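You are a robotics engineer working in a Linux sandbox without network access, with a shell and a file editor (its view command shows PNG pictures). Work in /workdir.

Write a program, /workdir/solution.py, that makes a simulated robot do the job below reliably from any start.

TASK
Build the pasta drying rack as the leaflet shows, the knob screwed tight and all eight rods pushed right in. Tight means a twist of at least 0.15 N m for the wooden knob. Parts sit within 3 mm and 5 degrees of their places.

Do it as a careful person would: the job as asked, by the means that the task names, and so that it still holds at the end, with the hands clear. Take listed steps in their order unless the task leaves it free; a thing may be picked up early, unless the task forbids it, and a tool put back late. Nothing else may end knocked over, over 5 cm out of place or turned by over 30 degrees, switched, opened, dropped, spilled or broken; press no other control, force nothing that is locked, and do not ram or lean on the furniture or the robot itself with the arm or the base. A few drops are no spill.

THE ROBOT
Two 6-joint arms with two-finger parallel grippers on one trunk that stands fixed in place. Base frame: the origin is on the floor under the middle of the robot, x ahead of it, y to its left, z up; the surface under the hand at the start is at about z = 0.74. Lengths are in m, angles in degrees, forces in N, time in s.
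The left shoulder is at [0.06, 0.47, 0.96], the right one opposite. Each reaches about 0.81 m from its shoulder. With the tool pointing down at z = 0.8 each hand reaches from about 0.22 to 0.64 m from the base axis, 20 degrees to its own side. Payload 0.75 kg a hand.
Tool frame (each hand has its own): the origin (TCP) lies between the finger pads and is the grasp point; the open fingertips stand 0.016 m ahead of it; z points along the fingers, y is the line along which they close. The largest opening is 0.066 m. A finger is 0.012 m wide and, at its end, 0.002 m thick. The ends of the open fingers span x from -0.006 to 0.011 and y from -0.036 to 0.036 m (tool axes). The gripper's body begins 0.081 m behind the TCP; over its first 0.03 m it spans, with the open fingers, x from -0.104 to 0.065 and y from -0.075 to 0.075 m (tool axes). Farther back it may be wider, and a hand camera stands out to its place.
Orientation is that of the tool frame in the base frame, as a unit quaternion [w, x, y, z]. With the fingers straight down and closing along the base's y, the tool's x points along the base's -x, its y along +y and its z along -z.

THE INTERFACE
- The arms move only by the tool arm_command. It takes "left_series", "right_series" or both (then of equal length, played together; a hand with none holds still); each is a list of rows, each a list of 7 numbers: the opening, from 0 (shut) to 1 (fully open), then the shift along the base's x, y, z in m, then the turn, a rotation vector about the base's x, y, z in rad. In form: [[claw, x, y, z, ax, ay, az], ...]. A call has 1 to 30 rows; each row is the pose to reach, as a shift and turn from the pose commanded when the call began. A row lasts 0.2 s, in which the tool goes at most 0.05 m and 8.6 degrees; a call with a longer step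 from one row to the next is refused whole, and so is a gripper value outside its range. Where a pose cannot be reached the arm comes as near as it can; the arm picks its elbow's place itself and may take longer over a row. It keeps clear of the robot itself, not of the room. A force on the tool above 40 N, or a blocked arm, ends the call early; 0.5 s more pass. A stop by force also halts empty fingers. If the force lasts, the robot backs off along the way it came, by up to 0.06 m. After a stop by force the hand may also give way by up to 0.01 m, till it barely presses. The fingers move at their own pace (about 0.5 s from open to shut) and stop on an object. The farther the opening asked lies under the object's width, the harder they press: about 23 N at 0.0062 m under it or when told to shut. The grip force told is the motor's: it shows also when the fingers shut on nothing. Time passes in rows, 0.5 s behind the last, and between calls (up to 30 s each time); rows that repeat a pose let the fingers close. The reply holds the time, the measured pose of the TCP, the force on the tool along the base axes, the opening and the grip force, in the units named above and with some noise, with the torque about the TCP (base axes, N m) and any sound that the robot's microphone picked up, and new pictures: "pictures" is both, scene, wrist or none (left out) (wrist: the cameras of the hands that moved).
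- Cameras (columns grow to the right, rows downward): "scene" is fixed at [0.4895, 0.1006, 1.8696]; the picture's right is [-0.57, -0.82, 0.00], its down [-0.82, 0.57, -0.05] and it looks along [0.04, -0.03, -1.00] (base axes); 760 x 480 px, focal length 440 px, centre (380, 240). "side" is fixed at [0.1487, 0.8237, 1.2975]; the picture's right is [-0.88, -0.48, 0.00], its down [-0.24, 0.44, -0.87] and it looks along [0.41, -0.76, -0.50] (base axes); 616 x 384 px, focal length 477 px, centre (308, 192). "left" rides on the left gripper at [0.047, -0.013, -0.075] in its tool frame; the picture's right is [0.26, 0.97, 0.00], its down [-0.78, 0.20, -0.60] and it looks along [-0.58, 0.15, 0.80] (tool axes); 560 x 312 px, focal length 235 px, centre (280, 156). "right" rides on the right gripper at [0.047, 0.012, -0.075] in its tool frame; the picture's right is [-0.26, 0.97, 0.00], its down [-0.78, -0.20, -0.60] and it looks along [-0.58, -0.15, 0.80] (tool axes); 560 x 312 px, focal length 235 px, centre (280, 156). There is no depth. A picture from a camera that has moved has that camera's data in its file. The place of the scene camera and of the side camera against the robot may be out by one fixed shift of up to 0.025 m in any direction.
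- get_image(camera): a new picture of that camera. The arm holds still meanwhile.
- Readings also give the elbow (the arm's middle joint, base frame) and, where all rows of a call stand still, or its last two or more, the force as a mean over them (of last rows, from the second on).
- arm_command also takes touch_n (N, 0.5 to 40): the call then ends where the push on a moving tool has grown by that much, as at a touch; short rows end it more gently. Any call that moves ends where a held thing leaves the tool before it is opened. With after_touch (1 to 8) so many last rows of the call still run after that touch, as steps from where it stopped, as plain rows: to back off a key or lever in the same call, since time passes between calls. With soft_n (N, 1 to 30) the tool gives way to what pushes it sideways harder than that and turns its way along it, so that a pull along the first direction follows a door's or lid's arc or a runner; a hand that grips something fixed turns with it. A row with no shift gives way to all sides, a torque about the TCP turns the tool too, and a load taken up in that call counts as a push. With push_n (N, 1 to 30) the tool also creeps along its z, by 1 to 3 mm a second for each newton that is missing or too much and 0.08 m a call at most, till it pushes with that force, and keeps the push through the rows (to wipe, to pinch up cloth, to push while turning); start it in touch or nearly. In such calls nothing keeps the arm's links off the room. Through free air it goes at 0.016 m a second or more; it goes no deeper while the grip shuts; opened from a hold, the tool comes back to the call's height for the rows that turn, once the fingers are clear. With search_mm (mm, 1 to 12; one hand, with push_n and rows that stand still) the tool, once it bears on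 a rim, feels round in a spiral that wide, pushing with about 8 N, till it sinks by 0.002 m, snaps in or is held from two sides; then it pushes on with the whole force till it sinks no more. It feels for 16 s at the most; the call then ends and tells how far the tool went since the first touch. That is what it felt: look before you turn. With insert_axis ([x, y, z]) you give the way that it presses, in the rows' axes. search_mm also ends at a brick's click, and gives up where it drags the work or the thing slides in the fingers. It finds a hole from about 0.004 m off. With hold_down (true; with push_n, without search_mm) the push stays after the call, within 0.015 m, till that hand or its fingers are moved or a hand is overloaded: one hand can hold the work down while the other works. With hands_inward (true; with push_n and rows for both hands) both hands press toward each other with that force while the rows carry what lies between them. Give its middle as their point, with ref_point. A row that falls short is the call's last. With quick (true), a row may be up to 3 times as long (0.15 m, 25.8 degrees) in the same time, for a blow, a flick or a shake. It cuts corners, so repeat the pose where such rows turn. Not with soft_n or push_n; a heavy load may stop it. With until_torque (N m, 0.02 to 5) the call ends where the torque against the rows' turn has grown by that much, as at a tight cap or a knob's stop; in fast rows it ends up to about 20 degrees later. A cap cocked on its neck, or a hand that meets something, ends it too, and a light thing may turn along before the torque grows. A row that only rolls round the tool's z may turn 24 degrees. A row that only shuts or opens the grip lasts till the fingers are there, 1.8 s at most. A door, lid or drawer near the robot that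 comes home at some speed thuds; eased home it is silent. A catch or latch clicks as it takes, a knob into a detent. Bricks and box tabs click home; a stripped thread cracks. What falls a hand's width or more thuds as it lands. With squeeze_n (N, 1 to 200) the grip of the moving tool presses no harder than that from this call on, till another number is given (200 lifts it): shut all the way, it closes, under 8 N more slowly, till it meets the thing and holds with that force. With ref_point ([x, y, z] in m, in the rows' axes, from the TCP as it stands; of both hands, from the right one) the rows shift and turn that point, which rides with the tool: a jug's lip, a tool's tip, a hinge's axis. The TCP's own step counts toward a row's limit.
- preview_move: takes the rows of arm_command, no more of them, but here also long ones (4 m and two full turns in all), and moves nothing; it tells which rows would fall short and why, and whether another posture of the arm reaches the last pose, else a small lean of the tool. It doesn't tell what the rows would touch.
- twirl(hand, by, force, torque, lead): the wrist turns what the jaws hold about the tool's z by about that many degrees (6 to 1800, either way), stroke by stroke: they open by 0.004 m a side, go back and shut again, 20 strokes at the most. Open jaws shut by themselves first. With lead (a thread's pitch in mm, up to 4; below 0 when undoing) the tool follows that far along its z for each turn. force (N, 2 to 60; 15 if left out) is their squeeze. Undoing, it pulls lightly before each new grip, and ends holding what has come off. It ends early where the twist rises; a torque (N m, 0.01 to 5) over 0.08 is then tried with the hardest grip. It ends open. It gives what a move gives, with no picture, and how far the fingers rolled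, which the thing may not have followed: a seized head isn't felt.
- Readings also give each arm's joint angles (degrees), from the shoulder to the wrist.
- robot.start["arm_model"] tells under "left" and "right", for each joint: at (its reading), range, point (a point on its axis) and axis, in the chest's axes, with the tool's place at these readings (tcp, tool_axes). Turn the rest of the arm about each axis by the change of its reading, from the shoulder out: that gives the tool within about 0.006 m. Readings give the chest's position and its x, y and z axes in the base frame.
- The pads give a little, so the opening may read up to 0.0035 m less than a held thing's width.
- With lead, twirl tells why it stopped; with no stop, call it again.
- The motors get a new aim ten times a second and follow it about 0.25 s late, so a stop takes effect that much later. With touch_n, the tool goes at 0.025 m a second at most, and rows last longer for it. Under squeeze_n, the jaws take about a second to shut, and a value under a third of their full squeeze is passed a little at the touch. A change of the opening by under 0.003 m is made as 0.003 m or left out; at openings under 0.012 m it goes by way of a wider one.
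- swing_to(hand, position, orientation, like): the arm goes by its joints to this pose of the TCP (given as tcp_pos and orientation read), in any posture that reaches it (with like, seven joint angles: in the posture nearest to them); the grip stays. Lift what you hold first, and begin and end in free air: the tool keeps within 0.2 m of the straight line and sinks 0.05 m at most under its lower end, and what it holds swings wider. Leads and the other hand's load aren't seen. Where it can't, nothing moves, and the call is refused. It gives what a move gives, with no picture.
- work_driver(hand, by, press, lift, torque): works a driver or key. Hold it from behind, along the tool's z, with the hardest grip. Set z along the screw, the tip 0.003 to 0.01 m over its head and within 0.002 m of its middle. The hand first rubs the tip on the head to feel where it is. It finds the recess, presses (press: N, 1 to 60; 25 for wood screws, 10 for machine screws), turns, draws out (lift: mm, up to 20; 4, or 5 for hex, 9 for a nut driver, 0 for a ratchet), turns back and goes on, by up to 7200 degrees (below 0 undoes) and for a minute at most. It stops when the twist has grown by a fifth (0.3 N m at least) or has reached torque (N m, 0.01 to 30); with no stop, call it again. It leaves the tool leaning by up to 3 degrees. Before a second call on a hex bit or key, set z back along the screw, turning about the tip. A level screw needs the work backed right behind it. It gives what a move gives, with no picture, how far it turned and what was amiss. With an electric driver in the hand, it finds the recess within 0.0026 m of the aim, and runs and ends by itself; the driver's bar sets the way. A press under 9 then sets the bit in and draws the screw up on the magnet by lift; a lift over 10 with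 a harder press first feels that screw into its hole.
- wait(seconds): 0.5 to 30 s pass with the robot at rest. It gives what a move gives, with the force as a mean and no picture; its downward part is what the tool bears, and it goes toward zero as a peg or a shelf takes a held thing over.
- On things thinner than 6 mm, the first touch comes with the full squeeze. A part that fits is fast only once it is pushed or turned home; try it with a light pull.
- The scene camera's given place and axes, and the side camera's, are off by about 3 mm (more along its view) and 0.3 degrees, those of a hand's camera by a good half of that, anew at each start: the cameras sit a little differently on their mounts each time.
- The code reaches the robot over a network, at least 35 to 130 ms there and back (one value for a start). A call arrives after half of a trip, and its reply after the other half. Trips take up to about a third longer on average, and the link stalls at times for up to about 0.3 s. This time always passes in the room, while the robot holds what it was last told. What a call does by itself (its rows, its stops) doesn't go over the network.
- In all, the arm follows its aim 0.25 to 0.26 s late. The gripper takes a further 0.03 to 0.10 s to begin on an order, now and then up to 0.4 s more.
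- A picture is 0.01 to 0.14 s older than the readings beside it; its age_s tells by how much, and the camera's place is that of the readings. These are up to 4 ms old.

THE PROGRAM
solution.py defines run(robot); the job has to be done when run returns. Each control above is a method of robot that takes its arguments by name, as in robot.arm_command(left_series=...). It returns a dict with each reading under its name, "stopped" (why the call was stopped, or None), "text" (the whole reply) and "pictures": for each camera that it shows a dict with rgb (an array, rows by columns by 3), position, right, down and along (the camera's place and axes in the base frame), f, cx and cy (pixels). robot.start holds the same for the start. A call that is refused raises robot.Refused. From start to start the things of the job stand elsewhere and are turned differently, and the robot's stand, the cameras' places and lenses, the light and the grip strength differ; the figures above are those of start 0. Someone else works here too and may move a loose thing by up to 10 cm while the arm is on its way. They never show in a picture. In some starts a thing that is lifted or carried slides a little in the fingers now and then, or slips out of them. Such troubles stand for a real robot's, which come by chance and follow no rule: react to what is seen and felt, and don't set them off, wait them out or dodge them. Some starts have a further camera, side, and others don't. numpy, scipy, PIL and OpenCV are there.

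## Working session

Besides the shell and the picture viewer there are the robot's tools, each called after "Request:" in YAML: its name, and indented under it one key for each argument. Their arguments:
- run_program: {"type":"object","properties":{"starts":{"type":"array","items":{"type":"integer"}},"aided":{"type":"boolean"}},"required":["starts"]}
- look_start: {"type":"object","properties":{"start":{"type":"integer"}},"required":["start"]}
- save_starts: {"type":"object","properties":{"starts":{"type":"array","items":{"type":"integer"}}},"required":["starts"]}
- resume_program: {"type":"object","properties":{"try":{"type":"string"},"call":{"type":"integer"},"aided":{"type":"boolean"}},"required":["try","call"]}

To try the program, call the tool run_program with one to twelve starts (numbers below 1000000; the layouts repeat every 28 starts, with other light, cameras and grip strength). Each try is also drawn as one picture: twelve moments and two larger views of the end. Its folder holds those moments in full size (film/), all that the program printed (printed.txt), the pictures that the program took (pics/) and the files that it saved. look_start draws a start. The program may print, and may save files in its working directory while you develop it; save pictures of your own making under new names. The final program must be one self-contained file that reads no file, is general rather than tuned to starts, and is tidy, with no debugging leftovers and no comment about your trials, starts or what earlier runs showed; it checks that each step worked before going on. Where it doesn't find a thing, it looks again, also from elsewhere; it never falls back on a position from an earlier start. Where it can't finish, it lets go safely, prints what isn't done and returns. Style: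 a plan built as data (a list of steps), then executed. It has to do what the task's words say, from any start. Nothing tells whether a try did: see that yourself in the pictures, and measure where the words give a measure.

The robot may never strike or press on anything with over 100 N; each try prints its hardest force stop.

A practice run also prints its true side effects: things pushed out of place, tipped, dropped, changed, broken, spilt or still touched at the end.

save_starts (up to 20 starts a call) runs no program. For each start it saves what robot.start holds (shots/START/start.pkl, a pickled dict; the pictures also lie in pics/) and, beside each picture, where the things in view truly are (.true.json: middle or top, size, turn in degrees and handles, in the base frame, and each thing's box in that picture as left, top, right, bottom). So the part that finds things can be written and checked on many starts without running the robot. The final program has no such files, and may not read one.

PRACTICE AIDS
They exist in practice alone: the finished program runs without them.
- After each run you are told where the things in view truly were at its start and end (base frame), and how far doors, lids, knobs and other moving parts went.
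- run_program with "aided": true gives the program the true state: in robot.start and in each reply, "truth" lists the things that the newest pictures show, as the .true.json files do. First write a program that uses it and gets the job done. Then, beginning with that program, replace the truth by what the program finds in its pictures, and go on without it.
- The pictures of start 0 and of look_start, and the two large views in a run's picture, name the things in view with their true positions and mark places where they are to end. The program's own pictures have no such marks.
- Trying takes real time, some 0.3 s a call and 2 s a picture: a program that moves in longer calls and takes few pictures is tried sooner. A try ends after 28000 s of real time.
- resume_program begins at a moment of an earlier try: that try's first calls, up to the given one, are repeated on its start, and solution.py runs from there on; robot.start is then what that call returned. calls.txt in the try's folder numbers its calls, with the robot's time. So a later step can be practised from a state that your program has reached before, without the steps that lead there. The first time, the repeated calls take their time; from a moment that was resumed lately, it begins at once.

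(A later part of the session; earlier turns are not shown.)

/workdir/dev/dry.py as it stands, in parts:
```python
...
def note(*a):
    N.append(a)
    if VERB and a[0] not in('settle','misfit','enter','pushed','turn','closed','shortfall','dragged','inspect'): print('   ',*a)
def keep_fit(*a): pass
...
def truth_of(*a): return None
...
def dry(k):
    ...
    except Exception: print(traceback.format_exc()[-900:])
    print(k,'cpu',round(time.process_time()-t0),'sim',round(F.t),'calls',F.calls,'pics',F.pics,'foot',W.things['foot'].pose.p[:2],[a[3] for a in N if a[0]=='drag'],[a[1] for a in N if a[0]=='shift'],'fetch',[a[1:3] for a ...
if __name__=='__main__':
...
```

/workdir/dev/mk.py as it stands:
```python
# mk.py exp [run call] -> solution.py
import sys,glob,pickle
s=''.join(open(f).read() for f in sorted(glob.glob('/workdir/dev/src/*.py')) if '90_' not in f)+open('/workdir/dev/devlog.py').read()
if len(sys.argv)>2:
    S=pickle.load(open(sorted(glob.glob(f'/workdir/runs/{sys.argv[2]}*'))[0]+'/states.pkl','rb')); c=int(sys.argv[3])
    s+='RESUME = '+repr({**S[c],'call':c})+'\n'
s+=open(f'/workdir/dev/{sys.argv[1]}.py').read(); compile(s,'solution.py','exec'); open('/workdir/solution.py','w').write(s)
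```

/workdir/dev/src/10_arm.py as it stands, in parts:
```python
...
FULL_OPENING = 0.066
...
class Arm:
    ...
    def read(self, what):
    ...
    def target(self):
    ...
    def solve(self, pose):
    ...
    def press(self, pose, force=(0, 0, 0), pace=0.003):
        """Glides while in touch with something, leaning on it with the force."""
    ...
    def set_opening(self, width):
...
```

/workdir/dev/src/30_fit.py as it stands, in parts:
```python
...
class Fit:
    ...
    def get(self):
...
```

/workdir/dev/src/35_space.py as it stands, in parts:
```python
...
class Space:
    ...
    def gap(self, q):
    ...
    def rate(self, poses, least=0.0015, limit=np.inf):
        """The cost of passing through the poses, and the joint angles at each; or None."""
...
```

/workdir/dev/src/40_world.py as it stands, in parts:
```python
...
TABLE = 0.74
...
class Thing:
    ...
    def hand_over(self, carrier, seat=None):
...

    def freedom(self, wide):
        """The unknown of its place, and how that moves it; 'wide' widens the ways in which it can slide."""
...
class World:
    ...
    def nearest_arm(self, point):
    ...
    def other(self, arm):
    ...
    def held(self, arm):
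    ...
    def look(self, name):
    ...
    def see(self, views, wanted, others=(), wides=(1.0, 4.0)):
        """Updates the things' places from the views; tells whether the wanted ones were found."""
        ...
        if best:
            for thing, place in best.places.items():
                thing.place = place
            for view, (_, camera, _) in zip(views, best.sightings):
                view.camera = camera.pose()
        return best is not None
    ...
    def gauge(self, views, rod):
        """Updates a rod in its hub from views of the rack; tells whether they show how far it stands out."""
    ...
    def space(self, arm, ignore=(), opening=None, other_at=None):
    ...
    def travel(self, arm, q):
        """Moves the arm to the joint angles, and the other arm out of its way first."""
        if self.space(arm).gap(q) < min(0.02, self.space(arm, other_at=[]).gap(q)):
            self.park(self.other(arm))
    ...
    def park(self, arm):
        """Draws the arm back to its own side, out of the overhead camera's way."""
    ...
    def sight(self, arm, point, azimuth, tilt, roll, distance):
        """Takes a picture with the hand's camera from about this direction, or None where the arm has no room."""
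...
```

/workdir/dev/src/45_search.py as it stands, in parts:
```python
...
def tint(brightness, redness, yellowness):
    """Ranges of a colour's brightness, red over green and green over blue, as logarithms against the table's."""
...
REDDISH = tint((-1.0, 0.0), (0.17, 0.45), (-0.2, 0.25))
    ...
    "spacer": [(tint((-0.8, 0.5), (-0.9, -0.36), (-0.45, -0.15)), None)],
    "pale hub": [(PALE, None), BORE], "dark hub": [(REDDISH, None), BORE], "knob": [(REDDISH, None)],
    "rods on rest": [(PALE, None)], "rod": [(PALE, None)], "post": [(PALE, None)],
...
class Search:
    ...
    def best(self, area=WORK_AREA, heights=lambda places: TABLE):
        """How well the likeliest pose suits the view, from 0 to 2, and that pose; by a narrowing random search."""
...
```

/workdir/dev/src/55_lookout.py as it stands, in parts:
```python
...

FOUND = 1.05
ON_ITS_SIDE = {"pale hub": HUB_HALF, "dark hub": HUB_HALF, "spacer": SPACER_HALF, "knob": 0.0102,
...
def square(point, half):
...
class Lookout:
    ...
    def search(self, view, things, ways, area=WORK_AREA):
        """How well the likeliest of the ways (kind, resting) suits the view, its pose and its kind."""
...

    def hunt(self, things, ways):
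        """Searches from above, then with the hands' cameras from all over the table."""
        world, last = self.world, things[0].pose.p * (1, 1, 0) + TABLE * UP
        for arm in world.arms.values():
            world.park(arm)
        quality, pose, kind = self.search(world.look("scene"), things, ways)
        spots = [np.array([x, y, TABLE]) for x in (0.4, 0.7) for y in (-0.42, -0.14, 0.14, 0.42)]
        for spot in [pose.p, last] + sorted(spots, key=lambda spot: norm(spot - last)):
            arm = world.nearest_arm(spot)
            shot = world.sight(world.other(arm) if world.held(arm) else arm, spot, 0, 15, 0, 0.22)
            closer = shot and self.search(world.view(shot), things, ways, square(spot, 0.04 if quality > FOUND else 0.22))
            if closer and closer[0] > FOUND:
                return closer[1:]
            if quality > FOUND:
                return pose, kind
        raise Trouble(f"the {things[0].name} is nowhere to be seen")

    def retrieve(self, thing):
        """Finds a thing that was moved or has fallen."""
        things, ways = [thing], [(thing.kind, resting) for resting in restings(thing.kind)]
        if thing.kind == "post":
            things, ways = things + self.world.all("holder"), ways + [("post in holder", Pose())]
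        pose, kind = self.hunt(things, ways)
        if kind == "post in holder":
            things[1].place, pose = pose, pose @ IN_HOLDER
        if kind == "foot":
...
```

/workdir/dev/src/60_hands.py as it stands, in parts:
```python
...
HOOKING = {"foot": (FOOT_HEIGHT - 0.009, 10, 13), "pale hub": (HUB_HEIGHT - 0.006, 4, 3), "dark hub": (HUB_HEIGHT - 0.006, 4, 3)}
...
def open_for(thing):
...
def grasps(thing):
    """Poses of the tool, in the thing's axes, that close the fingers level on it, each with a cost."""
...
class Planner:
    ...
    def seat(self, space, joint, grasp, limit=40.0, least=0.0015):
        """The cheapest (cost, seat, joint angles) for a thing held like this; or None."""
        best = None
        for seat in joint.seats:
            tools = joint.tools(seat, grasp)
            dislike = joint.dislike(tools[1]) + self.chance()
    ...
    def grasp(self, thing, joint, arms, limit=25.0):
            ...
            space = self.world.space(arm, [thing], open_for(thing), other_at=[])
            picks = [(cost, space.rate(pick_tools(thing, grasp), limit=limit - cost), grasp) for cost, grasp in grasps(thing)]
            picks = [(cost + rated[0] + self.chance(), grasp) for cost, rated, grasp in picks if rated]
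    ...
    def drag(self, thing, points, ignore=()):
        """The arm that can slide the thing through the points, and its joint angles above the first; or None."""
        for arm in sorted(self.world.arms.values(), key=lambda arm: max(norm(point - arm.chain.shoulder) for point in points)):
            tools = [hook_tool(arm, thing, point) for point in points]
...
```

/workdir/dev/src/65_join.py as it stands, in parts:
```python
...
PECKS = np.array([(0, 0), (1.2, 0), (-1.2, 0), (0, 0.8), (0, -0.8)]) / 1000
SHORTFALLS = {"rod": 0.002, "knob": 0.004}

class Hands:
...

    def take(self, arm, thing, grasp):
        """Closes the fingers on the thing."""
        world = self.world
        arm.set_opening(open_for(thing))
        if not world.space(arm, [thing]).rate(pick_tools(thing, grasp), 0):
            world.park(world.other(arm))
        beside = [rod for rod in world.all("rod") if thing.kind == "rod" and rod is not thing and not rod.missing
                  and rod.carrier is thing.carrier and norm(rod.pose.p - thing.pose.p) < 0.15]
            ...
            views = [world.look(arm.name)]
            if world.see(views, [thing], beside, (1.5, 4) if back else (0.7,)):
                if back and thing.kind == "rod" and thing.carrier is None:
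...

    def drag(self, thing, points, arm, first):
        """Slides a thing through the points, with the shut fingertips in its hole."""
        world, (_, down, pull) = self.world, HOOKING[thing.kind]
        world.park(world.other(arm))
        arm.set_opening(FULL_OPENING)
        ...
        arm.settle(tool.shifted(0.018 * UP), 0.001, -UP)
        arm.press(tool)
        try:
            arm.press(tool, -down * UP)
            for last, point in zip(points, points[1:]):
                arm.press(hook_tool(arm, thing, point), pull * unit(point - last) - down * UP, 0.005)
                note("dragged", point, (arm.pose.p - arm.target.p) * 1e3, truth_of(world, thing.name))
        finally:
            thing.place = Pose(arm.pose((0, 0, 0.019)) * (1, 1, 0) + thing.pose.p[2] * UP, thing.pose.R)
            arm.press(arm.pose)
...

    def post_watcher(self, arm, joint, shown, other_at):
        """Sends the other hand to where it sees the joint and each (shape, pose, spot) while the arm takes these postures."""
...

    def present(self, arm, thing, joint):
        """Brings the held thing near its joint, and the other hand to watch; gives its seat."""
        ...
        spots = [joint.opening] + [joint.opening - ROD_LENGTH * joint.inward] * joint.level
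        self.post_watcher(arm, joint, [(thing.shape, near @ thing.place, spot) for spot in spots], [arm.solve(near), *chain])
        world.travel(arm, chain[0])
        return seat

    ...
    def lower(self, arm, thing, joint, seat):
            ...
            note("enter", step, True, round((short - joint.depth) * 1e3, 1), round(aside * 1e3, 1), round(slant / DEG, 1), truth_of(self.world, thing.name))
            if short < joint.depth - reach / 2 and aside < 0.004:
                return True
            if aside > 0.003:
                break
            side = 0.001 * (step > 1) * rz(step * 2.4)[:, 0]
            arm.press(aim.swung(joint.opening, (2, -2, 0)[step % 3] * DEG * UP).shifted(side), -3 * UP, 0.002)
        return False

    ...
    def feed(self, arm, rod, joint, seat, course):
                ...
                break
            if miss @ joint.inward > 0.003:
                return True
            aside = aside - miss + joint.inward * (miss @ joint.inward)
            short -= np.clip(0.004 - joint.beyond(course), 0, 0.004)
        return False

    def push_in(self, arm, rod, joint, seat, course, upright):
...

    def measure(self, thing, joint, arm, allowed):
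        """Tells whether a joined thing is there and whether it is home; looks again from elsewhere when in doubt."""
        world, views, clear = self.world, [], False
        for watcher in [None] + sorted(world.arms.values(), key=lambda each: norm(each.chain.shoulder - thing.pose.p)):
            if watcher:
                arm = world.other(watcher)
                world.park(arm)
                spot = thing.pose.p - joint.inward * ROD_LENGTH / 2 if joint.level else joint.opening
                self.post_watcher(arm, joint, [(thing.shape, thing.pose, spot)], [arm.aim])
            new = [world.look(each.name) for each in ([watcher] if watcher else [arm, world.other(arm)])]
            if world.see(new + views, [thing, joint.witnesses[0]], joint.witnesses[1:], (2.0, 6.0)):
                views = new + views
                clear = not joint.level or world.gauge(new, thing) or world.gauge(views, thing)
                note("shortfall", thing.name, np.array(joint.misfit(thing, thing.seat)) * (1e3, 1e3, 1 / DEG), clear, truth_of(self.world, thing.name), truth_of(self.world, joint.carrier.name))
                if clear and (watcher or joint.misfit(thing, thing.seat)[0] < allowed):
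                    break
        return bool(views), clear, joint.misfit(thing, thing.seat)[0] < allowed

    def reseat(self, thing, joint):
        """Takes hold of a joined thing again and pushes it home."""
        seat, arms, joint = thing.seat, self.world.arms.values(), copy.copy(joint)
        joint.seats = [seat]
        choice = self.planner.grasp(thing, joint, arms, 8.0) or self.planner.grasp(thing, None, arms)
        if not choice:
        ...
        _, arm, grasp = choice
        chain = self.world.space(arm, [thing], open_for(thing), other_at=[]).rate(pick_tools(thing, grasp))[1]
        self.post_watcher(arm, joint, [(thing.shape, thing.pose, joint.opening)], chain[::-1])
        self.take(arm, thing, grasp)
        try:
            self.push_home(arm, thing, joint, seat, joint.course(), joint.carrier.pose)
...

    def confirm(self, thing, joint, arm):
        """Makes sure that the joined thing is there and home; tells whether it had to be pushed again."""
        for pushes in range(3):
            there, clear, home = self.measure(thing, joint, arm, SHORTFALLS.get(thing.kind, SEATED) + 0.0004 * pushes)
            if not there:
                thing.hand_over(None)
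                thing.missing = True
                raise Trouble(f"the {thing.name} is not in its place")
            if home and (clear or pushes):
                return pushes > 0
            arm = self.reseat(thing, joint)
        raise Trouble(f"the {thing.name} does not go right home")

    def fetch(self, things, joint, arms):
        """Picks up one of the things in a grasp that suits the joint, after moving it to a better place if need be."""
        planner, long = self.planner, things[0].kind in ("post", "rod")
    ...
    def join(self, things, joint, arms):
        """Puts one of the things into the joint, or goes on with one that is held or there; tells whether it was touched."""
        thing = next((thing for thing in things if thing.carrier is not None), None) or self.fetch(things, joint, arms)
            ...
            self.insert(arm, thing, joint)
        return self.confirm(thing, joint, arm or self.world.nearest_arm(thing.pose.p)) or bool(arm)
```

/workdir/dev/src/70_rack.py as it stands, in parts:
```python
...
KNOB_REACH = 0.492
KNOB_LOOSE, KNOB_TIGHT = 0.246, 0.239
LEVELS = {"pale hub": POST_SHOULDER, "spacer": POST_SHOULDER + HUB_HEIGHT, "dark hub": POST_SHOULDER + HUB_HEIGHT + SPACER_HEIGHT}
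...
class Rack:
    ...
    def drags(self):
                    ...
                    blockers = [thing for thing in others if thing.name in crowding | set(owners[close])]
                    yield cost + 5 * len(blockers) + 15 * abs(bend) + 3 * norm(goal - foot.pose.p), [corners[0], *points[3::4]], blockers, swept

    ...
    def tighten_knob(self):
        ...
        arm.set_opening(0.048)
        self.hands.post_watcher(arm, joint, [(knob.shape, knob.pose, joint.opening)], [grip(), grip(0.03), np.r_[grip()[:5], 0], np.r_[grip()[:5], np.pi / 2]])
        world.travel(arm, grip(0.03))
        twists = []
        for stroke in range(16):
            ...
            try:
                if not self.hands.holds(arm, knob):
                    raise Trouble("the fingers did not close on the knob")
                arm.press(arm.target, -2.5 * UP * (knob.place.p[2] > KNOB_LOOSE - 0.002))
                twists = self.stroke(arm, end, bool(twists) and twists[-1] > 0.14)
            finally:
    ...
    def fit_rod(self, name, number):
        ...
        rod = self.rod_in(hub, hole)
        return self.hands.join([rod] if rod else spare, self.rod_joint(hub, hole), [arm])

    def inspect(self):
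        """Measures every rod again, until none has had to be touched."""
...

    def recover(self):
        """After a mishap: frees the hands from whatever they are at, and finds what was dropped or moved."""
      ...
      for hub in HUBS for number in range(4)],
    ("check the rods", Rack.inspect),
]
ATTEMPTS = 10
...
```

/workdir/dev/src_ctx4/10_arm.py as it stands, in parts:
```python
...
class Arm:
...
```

```bash
cd /workdir; cp -r dev/src dev/src_ctx9; cat dev/sub.py; cat > dev/ed1.py <<'E'
exec(open('/workdir/dev/sub.py').read())
# A: watcher
sub('40',"min(0.02, self.space(arm, other_at=[]).gap(q))","min(0.012, self.space(arm, other_at=[]).gap(q))")
cut('65',"    def post_watcher(","    def present(",'''    def post_hands(self, arm, joint, shown, postures):
        """Sends the arm to the last of its postures, and the other hand to where it sees the joint and each
        (shape, pose, spot) while the arm is in the first."""
        world, watcher, witness = self.world, self.world.other(arm), joint.witnesses[0]
        watcher.set_opening(FULL_OPENING)
        for _ in range(2):
            q = self.planner.vantage(watcher, joint, [*shown, (witness.shape, witness.pose, joint.opening)], postures + [arm.aim])
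            if q is None:
                world.park(watcher)
            else:
                world.travel(watcher, q)
            posted = watcher.aim
            world.travel(arm, postures[-1])
            if watcher.aim is posted:
                break

''')
sub('65',"""        self.post_watcher(arm, joint, [(thing.shape, near @ thing.place, spot) for spot in spots], [arm.solve(near), *chain])
        world.travel(arm, chain[0])
""","""        self.post_hands(arm, joint, [(thing.shape, near @ thing.place, spot) for spot in spots], [arm.solve(near), *chain[::-1]])
""")
sub('65',"self.post_watcher(arm, joint, [(thing.shape, thing.pose, spot)], [arm.aim])","self.post_hands(arm, joint, [(thing.shape, thing.pose, spot)], [arm.aim])")
sub('65',"""        self.post_watcher(arm, joint, [(thing.shape, thing.pose, joint.opening)], chain[::-1])
        self.take(arm, thing, grasp)
""","""        arm.set_opening(open_for(thing))
        self.post_hands(arm, joint, [(thing.shape, thing.pose, joint.opening)], chain[::-1])
        self.take(arm, thing, grasp, joint.witnesses)
""")
sub('65',".rate(pick_tools(thing, grasp))[1]",".rate(pick_tools(thing, grasp), -0.003)[1]")
sub('70',"""        self.hands.post_watcher(arm, joint, [(knob.shape, knob.pose, joint.opening)], [grip(), grip(0.03), np.r_[grip()[:5], 0], np.r_[grip()[:5], np.pi / 2]])
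        world.travel(arm, grip(0.03))
""","""        postures = [grip(), np.r_[grip()[:5], 0], np.r_[grip()[:5], np.pi / 2], grip(0.03)]
        self.hands.post_hands(arm, joint, [(knob.shape, knob.pose, joint.opening)], postures)
""")
sub('40','''        if self.space(arm).gap(q) < min(0.012''','''        if np.abs(q - arm.aim).max() < 0.1 * DEG:
            return
        if self.space(arm).gap(q) < min(0.012''')
# D: neighbours
sub('65','''    def take(self, arm, thing, grasp):''','''    def take(self, arm, thing, grasp, witnesses=()):''')
sub('65',"world.see(views, [thing], beside, (1.5, 4)","world.see(views, [thing], [*beside, *witnesses], (1.5, 4)")
sub('40',"""            for thing, place in best.places.items():
                thing.place = place
""","""            for thing, place in best.places.items():
                if thing in wanted or thing.kind != "rod":
                    thing.place = place
""")
sub('60',"""            picks = [(cost, space.rate(pick_tools(thing, grasp), limit=limit - cost), grasp) for cost, grasp in grasps(thing)]""",
"""            picks = [(cost, space.rate(pick_tools(thing, grasp), least, limit - cost), grasp) for cost, grasp in grasps(thing)]""")
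sub('60',"""        best = None
        for arm in arms:
            space""","""        best, least = None, 0.0015 - 0.001 * self.whim
        for arm in arms:
            space""")
# B: drag
cut('65',"        arm.press(tool)\n","        finally:\n            thing.place = Pose(arm.pose((0, 0, 0.019))",'''        try:
            arm.press(tool)
            if world.see([world.look(arm.name)], [thing], wides=(2, 5)):
                self.pull(arm, thing, points)
''')
sub('65','''    def drag(self, thing, points, arm, first):
        """Slides a thing through the points, with the shut fingertips in its hole."""
        world, (_, down, pull) = self.world, HOOKING[thing.kind]
''','''    def pull(self, arm, thing, points):
        """Moves the hooked fingers through the points, but no farther than the thing comes along."""
        _, down, pull = HOOKING[thing.kind]
        arm.press(arm.target, -down * UP)
        for last, point in zip(points, points[1:]):
            arm.press(hook_tool(arm, thing, point), pull * unit(point - last) - down * UP, 0.005)
            lag = arm.pose.p - arm.target.p
            note("dragged", point, lag * 1e3, truth_of(self.world, thing.name))
            if norm(lag) > 0.028 or lag[2] < -0.007:
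                break

    def drag(self, thing, points, arm, first):
        """Slides a thing through the points, with the shut fingertips in its hole."""
        world = self.world
''')
sub('70',"[corners[0], *points[3::4]]","[corners[0], *points[1::2]]")
sub('60',"""        for arm in sorted(self.world.arms.values(), key=lambda arm: max(norm(point - arm.chain.shoulder) for point in points)):""",
"""        for arm in sorted(self.world.arms.values(), key=lambda arm: norm(points[-1] - arm.chain.shoulder)):""")
# C: knob
sub('65',"""            if short < joint.depth - reach / 2 and aside < 0.004:
                return True
""","""            if short < joint.depth - reach / 2 and aside < 0.004:
                arm.press(aim, -4 * UP)
                seen = self.watch(arm, thing, joint, (2.0, 5.0))
                short, aside, slant = joint.misfit(thing, seat)
                note("entered", bool(seen), round((short - joint.depth) * 1e3, 1), round(aside * 1e3, 1), round(slant / DEG, 1), truth_of(self.world, thing.name))
                return bool(seen) and short < joint.depth - reach / 2 and slant < (4 + self.planner.whim) * DEG
""")
sub('70',"KNOB_LOOSE, KNOB_TIGHT = 0.246, 0.239","KNOB_LOOSE, KNOB_TIGHT = 0.2445, 0.239")
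sub('65','SHORTFALLS = {"rod": 0.002, "knob": 0.004}','SHORTFALLS = {"rod": 0.002, "knob": 0.003}')
sub('45','''"knob": [(REDDISH, None)],''','''"knob": [(tint((-1.4, 0.45), (0.28, 0.6), (-0.2, 0.55)), None)],''')
cut('65',"    def measure(","    def reseat(",'''    def measure(self, thing, joint, arm, allowed):
        """How far a joined thing is short of home, or None if it is not there, and whether that is clear to see.

        Unless it is seen to be within the allowed shortfall, it is looked at again from elsewhere.
        """
        world, views, short, clear = self.world, [], None, False
        for watcher in [None] + sorted(world.arms.values(), key=lambda each: norm(each.chain.shoulder - thing.pose.p)):
            if watcher:
                arm = world.other(watcher)
                world.park(arm)
                spot = thing.pose.p - joint.inward * ROD_LENGTH / 2 if joint.level else joint.opening
                self.post_hands(arm, joint, [(thing.shape, thing.pose, spot)], [arm.aim])
            new = [world.look(each.name) for each in ([watcher] if watcher else [arm, world.other(arm)])]
            if world.see(new + views, [thing, joint.witnesses[0]], joint.witnesses[1:], (2.0, 6.0)):
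                views = new + views
                clear = not joint.level or world.gauge(new, thing) or world.gauge(views, thing)
                short = joint.misfit(thing, thing.seat)[0]
                note("shortfall", thing.name, np.array(joint.misfit(thing, thing.seat)) * (1e3, 1e3, 1 / DEG), clear, truth_of(self.world, thing.name), truth_of(self.world, joint.carrier.name))
                if clear and short < allowed:
                    break
        return short, clear

''')
cut('65',"    def confirm(","    def fetch(",'''    def confirm(self, thing, joint, arm):
        """Makes sure that the joined thing is there and home."""
        for pushes in range(3):
            doubts = pushes + self.planner.whim
            allowed = SHORTFALLS.get(thing.kind, SEATED) + 0.0004 * min(doubts, 3)
            short, clear = self.measure(thing, joint, arm, allowed)
            if short is None or short > joint.depth - 0.001:
                thing.lose()
                raise Trouble(f"the {thing.name} is not in its place")
            if short < allowed and (clear or doubts):
                return
            arm = self.reseat(thing, joint)
        raise Trouble(f"the {thing.name} does not go right home")

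''')
sub('65','''or goes on with one that is held or there; tells whether it was touched."""''','''or goes on with one that is held or there."""''')
sub('65',"        return self.confirm(thing, joint, arm or self.world.nearest_arm(thing.pose.p)) or bool(arm)","        self.confirm(thing, joint, arm or self.world.nearest_arm(thing.pose.p))")
sub('40','''    def freedom(self, wide):''','''    def lose(self):
        self.hand_over(None)
        self.missing = True

    def freedom(self, wide):''')
sub('70','''                    thing.hand_over(None)
                    thing.missing = True
''','''                    thing.lose()
''')
sub('70','''                if not self.hands.holds(arm, knob):
                    raise''','''                if not self.hands.holds(arm, knob):
                    if arm.opening < 0.015:
                        knob.lose()
                    raise''')
cut('70',"    def inspect(","    def recover(","")
sub('70',"        return self.hands.join([rod]","        self.hands.join([rod]")
sub('70','''    ("check the rods", Rack.inspect),
''','''    *[(f"check rod {number + 1} of the {hub}", Rack.fit_rod, hub, number)
      for number in (0, 2, 1, 3) for hub in HUBS],
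''')
# F: the touch tells where the rod's tip is
sub('65','''            if miss @ joint.inward > 0.003:
                return True
''','''            if miss @ joint.inward > 0.003:
                return True
            if miss @ joint.inward < -0.001 and joint.beyond(course) > 0:
                rod.place = rod.place.shifted(-(miss @ joint.inward) * joint.inward @ arm.pose.R)
                return False
''')
# hunt
cut('55',"    def hunt(","    def retrieve(",'''    def hunt(self, things, ways):
        """Searches from above, then with the hands' cameras at the likeliest spots and all over the table."""
        world, last, found = self.world, things[0].pose.p * (1, 1, 0) + TABLE * UP, []
        for arm in world.arms.values():
            world.park(arm)
        view = world.look("scene")
        for _ in range(3):
            found.append(self.search(view, things, ways))
            view.solids = view.solids + placed(found[-1][1], SHAPES[found[-1][2]].bulk)
        grid = [np.array([x, y, TABLE]) for x in (0.4, 0.7) for y in (-0.42, -0.14, 0.14, 0.42)]
        spots = [(pose.p, 0.04) for quality, pose, _ in found if quality > 0.85]
        spots += [(spot, 0.22) for spot in [last] + sorted(grid, key=lambda spot: norm(spot - last))]
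        for spot, half in spots:
            arm = world.nearest_arm(spot)
            shot = world.sight(world.other(arm) if world.held(arm) else arm, spot, 0, 15, 0, 0.22)
            if shot:
                found.append(self.search(world.view(shot), things, ways, square(spot, half)))
                if found[-1][0] > SURE:
                    return found[-1][1:]
        quality, pose, kind = max(found, key=lambda each: each[0])
        if quality < FOUND:
            raise Trouble(f"the {things[0].name} is nowhere to be seen")
        return pose, kind

''')
sub('55',"FOUND = 1.05","FOUND, SURE = 1.05, 1.15")
E
python3 dev/ed1.py; grep -h ' search ' runs/03[12]*/notes.txt | sed 's/np.float64//g' | cut -c1-170
```

```text
def sub(f,a,b,n=1):
    import glob
    f=glob.glob('/workdir/dev/src/'+f+'*')[0]; s=open(f).read(); assert s.count(a)>=1,(f,a); assert n!=1 or s.count(a)==1,(f,a,s.count(a)); open(f,'w').write(s.replace(a,b))
def cut(f,a,b,new):
    import glob
    f=glob.glob('/workdir/dev/src/'+f+'*')[0]; s=open(f).read(); assert s.count(a)==1,(f,a,s.count(a)); i=s.index(a); j=s.index(b,i+1) if b else len(s); open(f,'w').write(s[:i]+new+s[j:])
[227] search scene [('knob', (1.44), [0.855, -0.396, 0.74]), ('knob', (1.52), [0.849, -0.413, 0.756])]
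[40] search scene [('knob', (0.71), [0.437, 0.173, 0.764])]
[42] search left [('knob', (0.59), [0.42, 0.175, 0.764])]
[44] search right [('knob', (1.32), [0.771, -0.308, 0.74])]
[44] search scene [('post in holder', (0.85), [0.844, 0.343, 0.74])]
[47] search left [('post in holder', (0.68), [0.95, 0.493, 0.74])]
[49] search left [('post in holder', (0.75), [0.659, 0.368, 0.74])]
[51] search left [('post in holder', (0.77), [0.854, 0.392, 0.74])]
[53] search left [('post in holder', (1.15), [0.654, 0.312, 0.74])]
[150] search scene [('spacer', (1.82), [0.651, -0.21, 0.74]), ('spacer', (1.52), [0.648, -0.217, 0.754])]
[68] search scene [('foot', (1.8), [0.528, 0.014, 0.74])]
[71] search left [('foot', (1.72), [0.528, 0.014, 0.74])]
[73] search scene [('foot', (1.87), [0.424, 0.021, 0.74])]
[75] search left [('foot', (1.49), [0.425, 0.019, 0.74])]
[65] search scene [('foot', (1.91), [0.404, -0.008, 0.74])]
[67] search right [('foot', (1.81), [0.403, -0.01, 0.74])]
[440] search scene [('knob', (1.1), [0.276, -0.143, 0.74]), ('knob', (1.06), [0.261, -0.093, 0.78])]
[442] search right [('knob', (0.6), [0.268, -0.131, 0.74]), ('knob', (0.72), [0.262, -0.12, 0.756])]
[72] search scene [('foot', (1.85), [0.558, -0.08, 0.74])]
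[75] search right [('foot', (1.64), [0.559, -0.079, 0.74])]
```

```bash
cd /workdir; sed -i "s/'dragged','inspect')/'dragged','inspect','entered')/" dev/dry.py; export OMP_NUM_THREADS=1; (python3 dev/dry.py 0 7 > /tmp/d1.txt 2>&1 &) ; python3 dev/dry.py 7 14 2>&1 | cut -c1-260; cut -c1-260 /tmp/d1.txt
```

```text
The rack is built.
7 cpu 23 sim 923 calls 373 pics 233 foot [0.32 0.07] [[]] [] fetch [] vant  set()
The rack is built.
8 cpu 23 sim 920 calls 368 pics 233 foot [0.32 0.07] [[]] [] fetch [] vant (9.3,[.3,.0,.0],50,-12,231,1.4) set()
The rack is built.
9 cpu 24 sim 912 calls 372 pics 233 foot [0.32 0.07] [[]] [] fetch [('dark hub', 3.8)] vant (8.6,[.0,.0,.3],123,-7,218,1.7) (7.8,[.0,.0,.3],104,4,190,4.3) set()
The rack is built.
10 cpu 25 sim 932 calls 372 pics 233 foot [0.3  0.06] [[]] [] fetch [] vant  set()
The rack is built.
11 cpu 25 sim 916 calls 369 pics 233 foot [0.34 0.09] [[]] [] fetch [('rod 3', 3.3)] vant (7.9,[.2,.0,.4],92,-13,215,.6) set()
The rack is built.
12 cpu 23 sim 904 calls 365 pics 233 foot [0.34 0.09] [[]] [] fetch [('pale hub', 3.1), ('dark hub', 5.9)] vant (8.1,[.3,.0,.0],52,-12,231,.6) set()
The rack is built.
13 cpu 32 sim 1011 calls 400 pics 240 foot [0.32 0.11] [[]] ['pale hub', 'knob'] fetch [('rod 5', 6.1)] vant (7.3,[.0,.0,.4],110,-3,223,1.3) (9.6,[.4,.0,.1],134,-17,227,.0) set()
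The rack is built.
0 cpu 25 sim 986 calls 391 pics 238 foot [0.32 0.07] [[]] ['pale hub'] fetch [('knob', 4.7)] vant (9.2,[.0,.0,.4],134,2,188,3.0) set()
The rack is built.
1 cpu 24 sim 925 calls 369 pics 233 foot [0.3  0.06] [[]] [] fetch [] vant (8.9,[.2,.0,.4],93,-14,212,1.2) set()
The rack is built.
2 cpu 24 sim 891 calls 356 pics 232 foot [0.38 0.1 ] [] [] fetch [('knob', 8.0), ('rod 6', 7.4)] vant (1.1,[.3,.0,.5],108,-16,212,.0) set()
The rack is built.
3 cpu 28 sim 960 calls 384 pics 237 foot [ 0.34 -0.09] [['spacer'], []] [] fetch [] vant  set()
The rack is built.
4 cpu 25 sim 936 calls 371 pics 233 foot [ 0.32 -0.07] [[]] [] fetch [('dark hub', 5.4)] vant  set()
The rack is built.
5 cpu 24 sim 928 calls 370 pics 233 foot [0.34 0.09] [[]] [] fetch [('dark hub', 3.7)] vant (8.4,[.2,.0,.4],93,-15,213,.6) set()
```

```bash
cd /workdir; python3 dev/mk.py full
```

```text
(no output)
```

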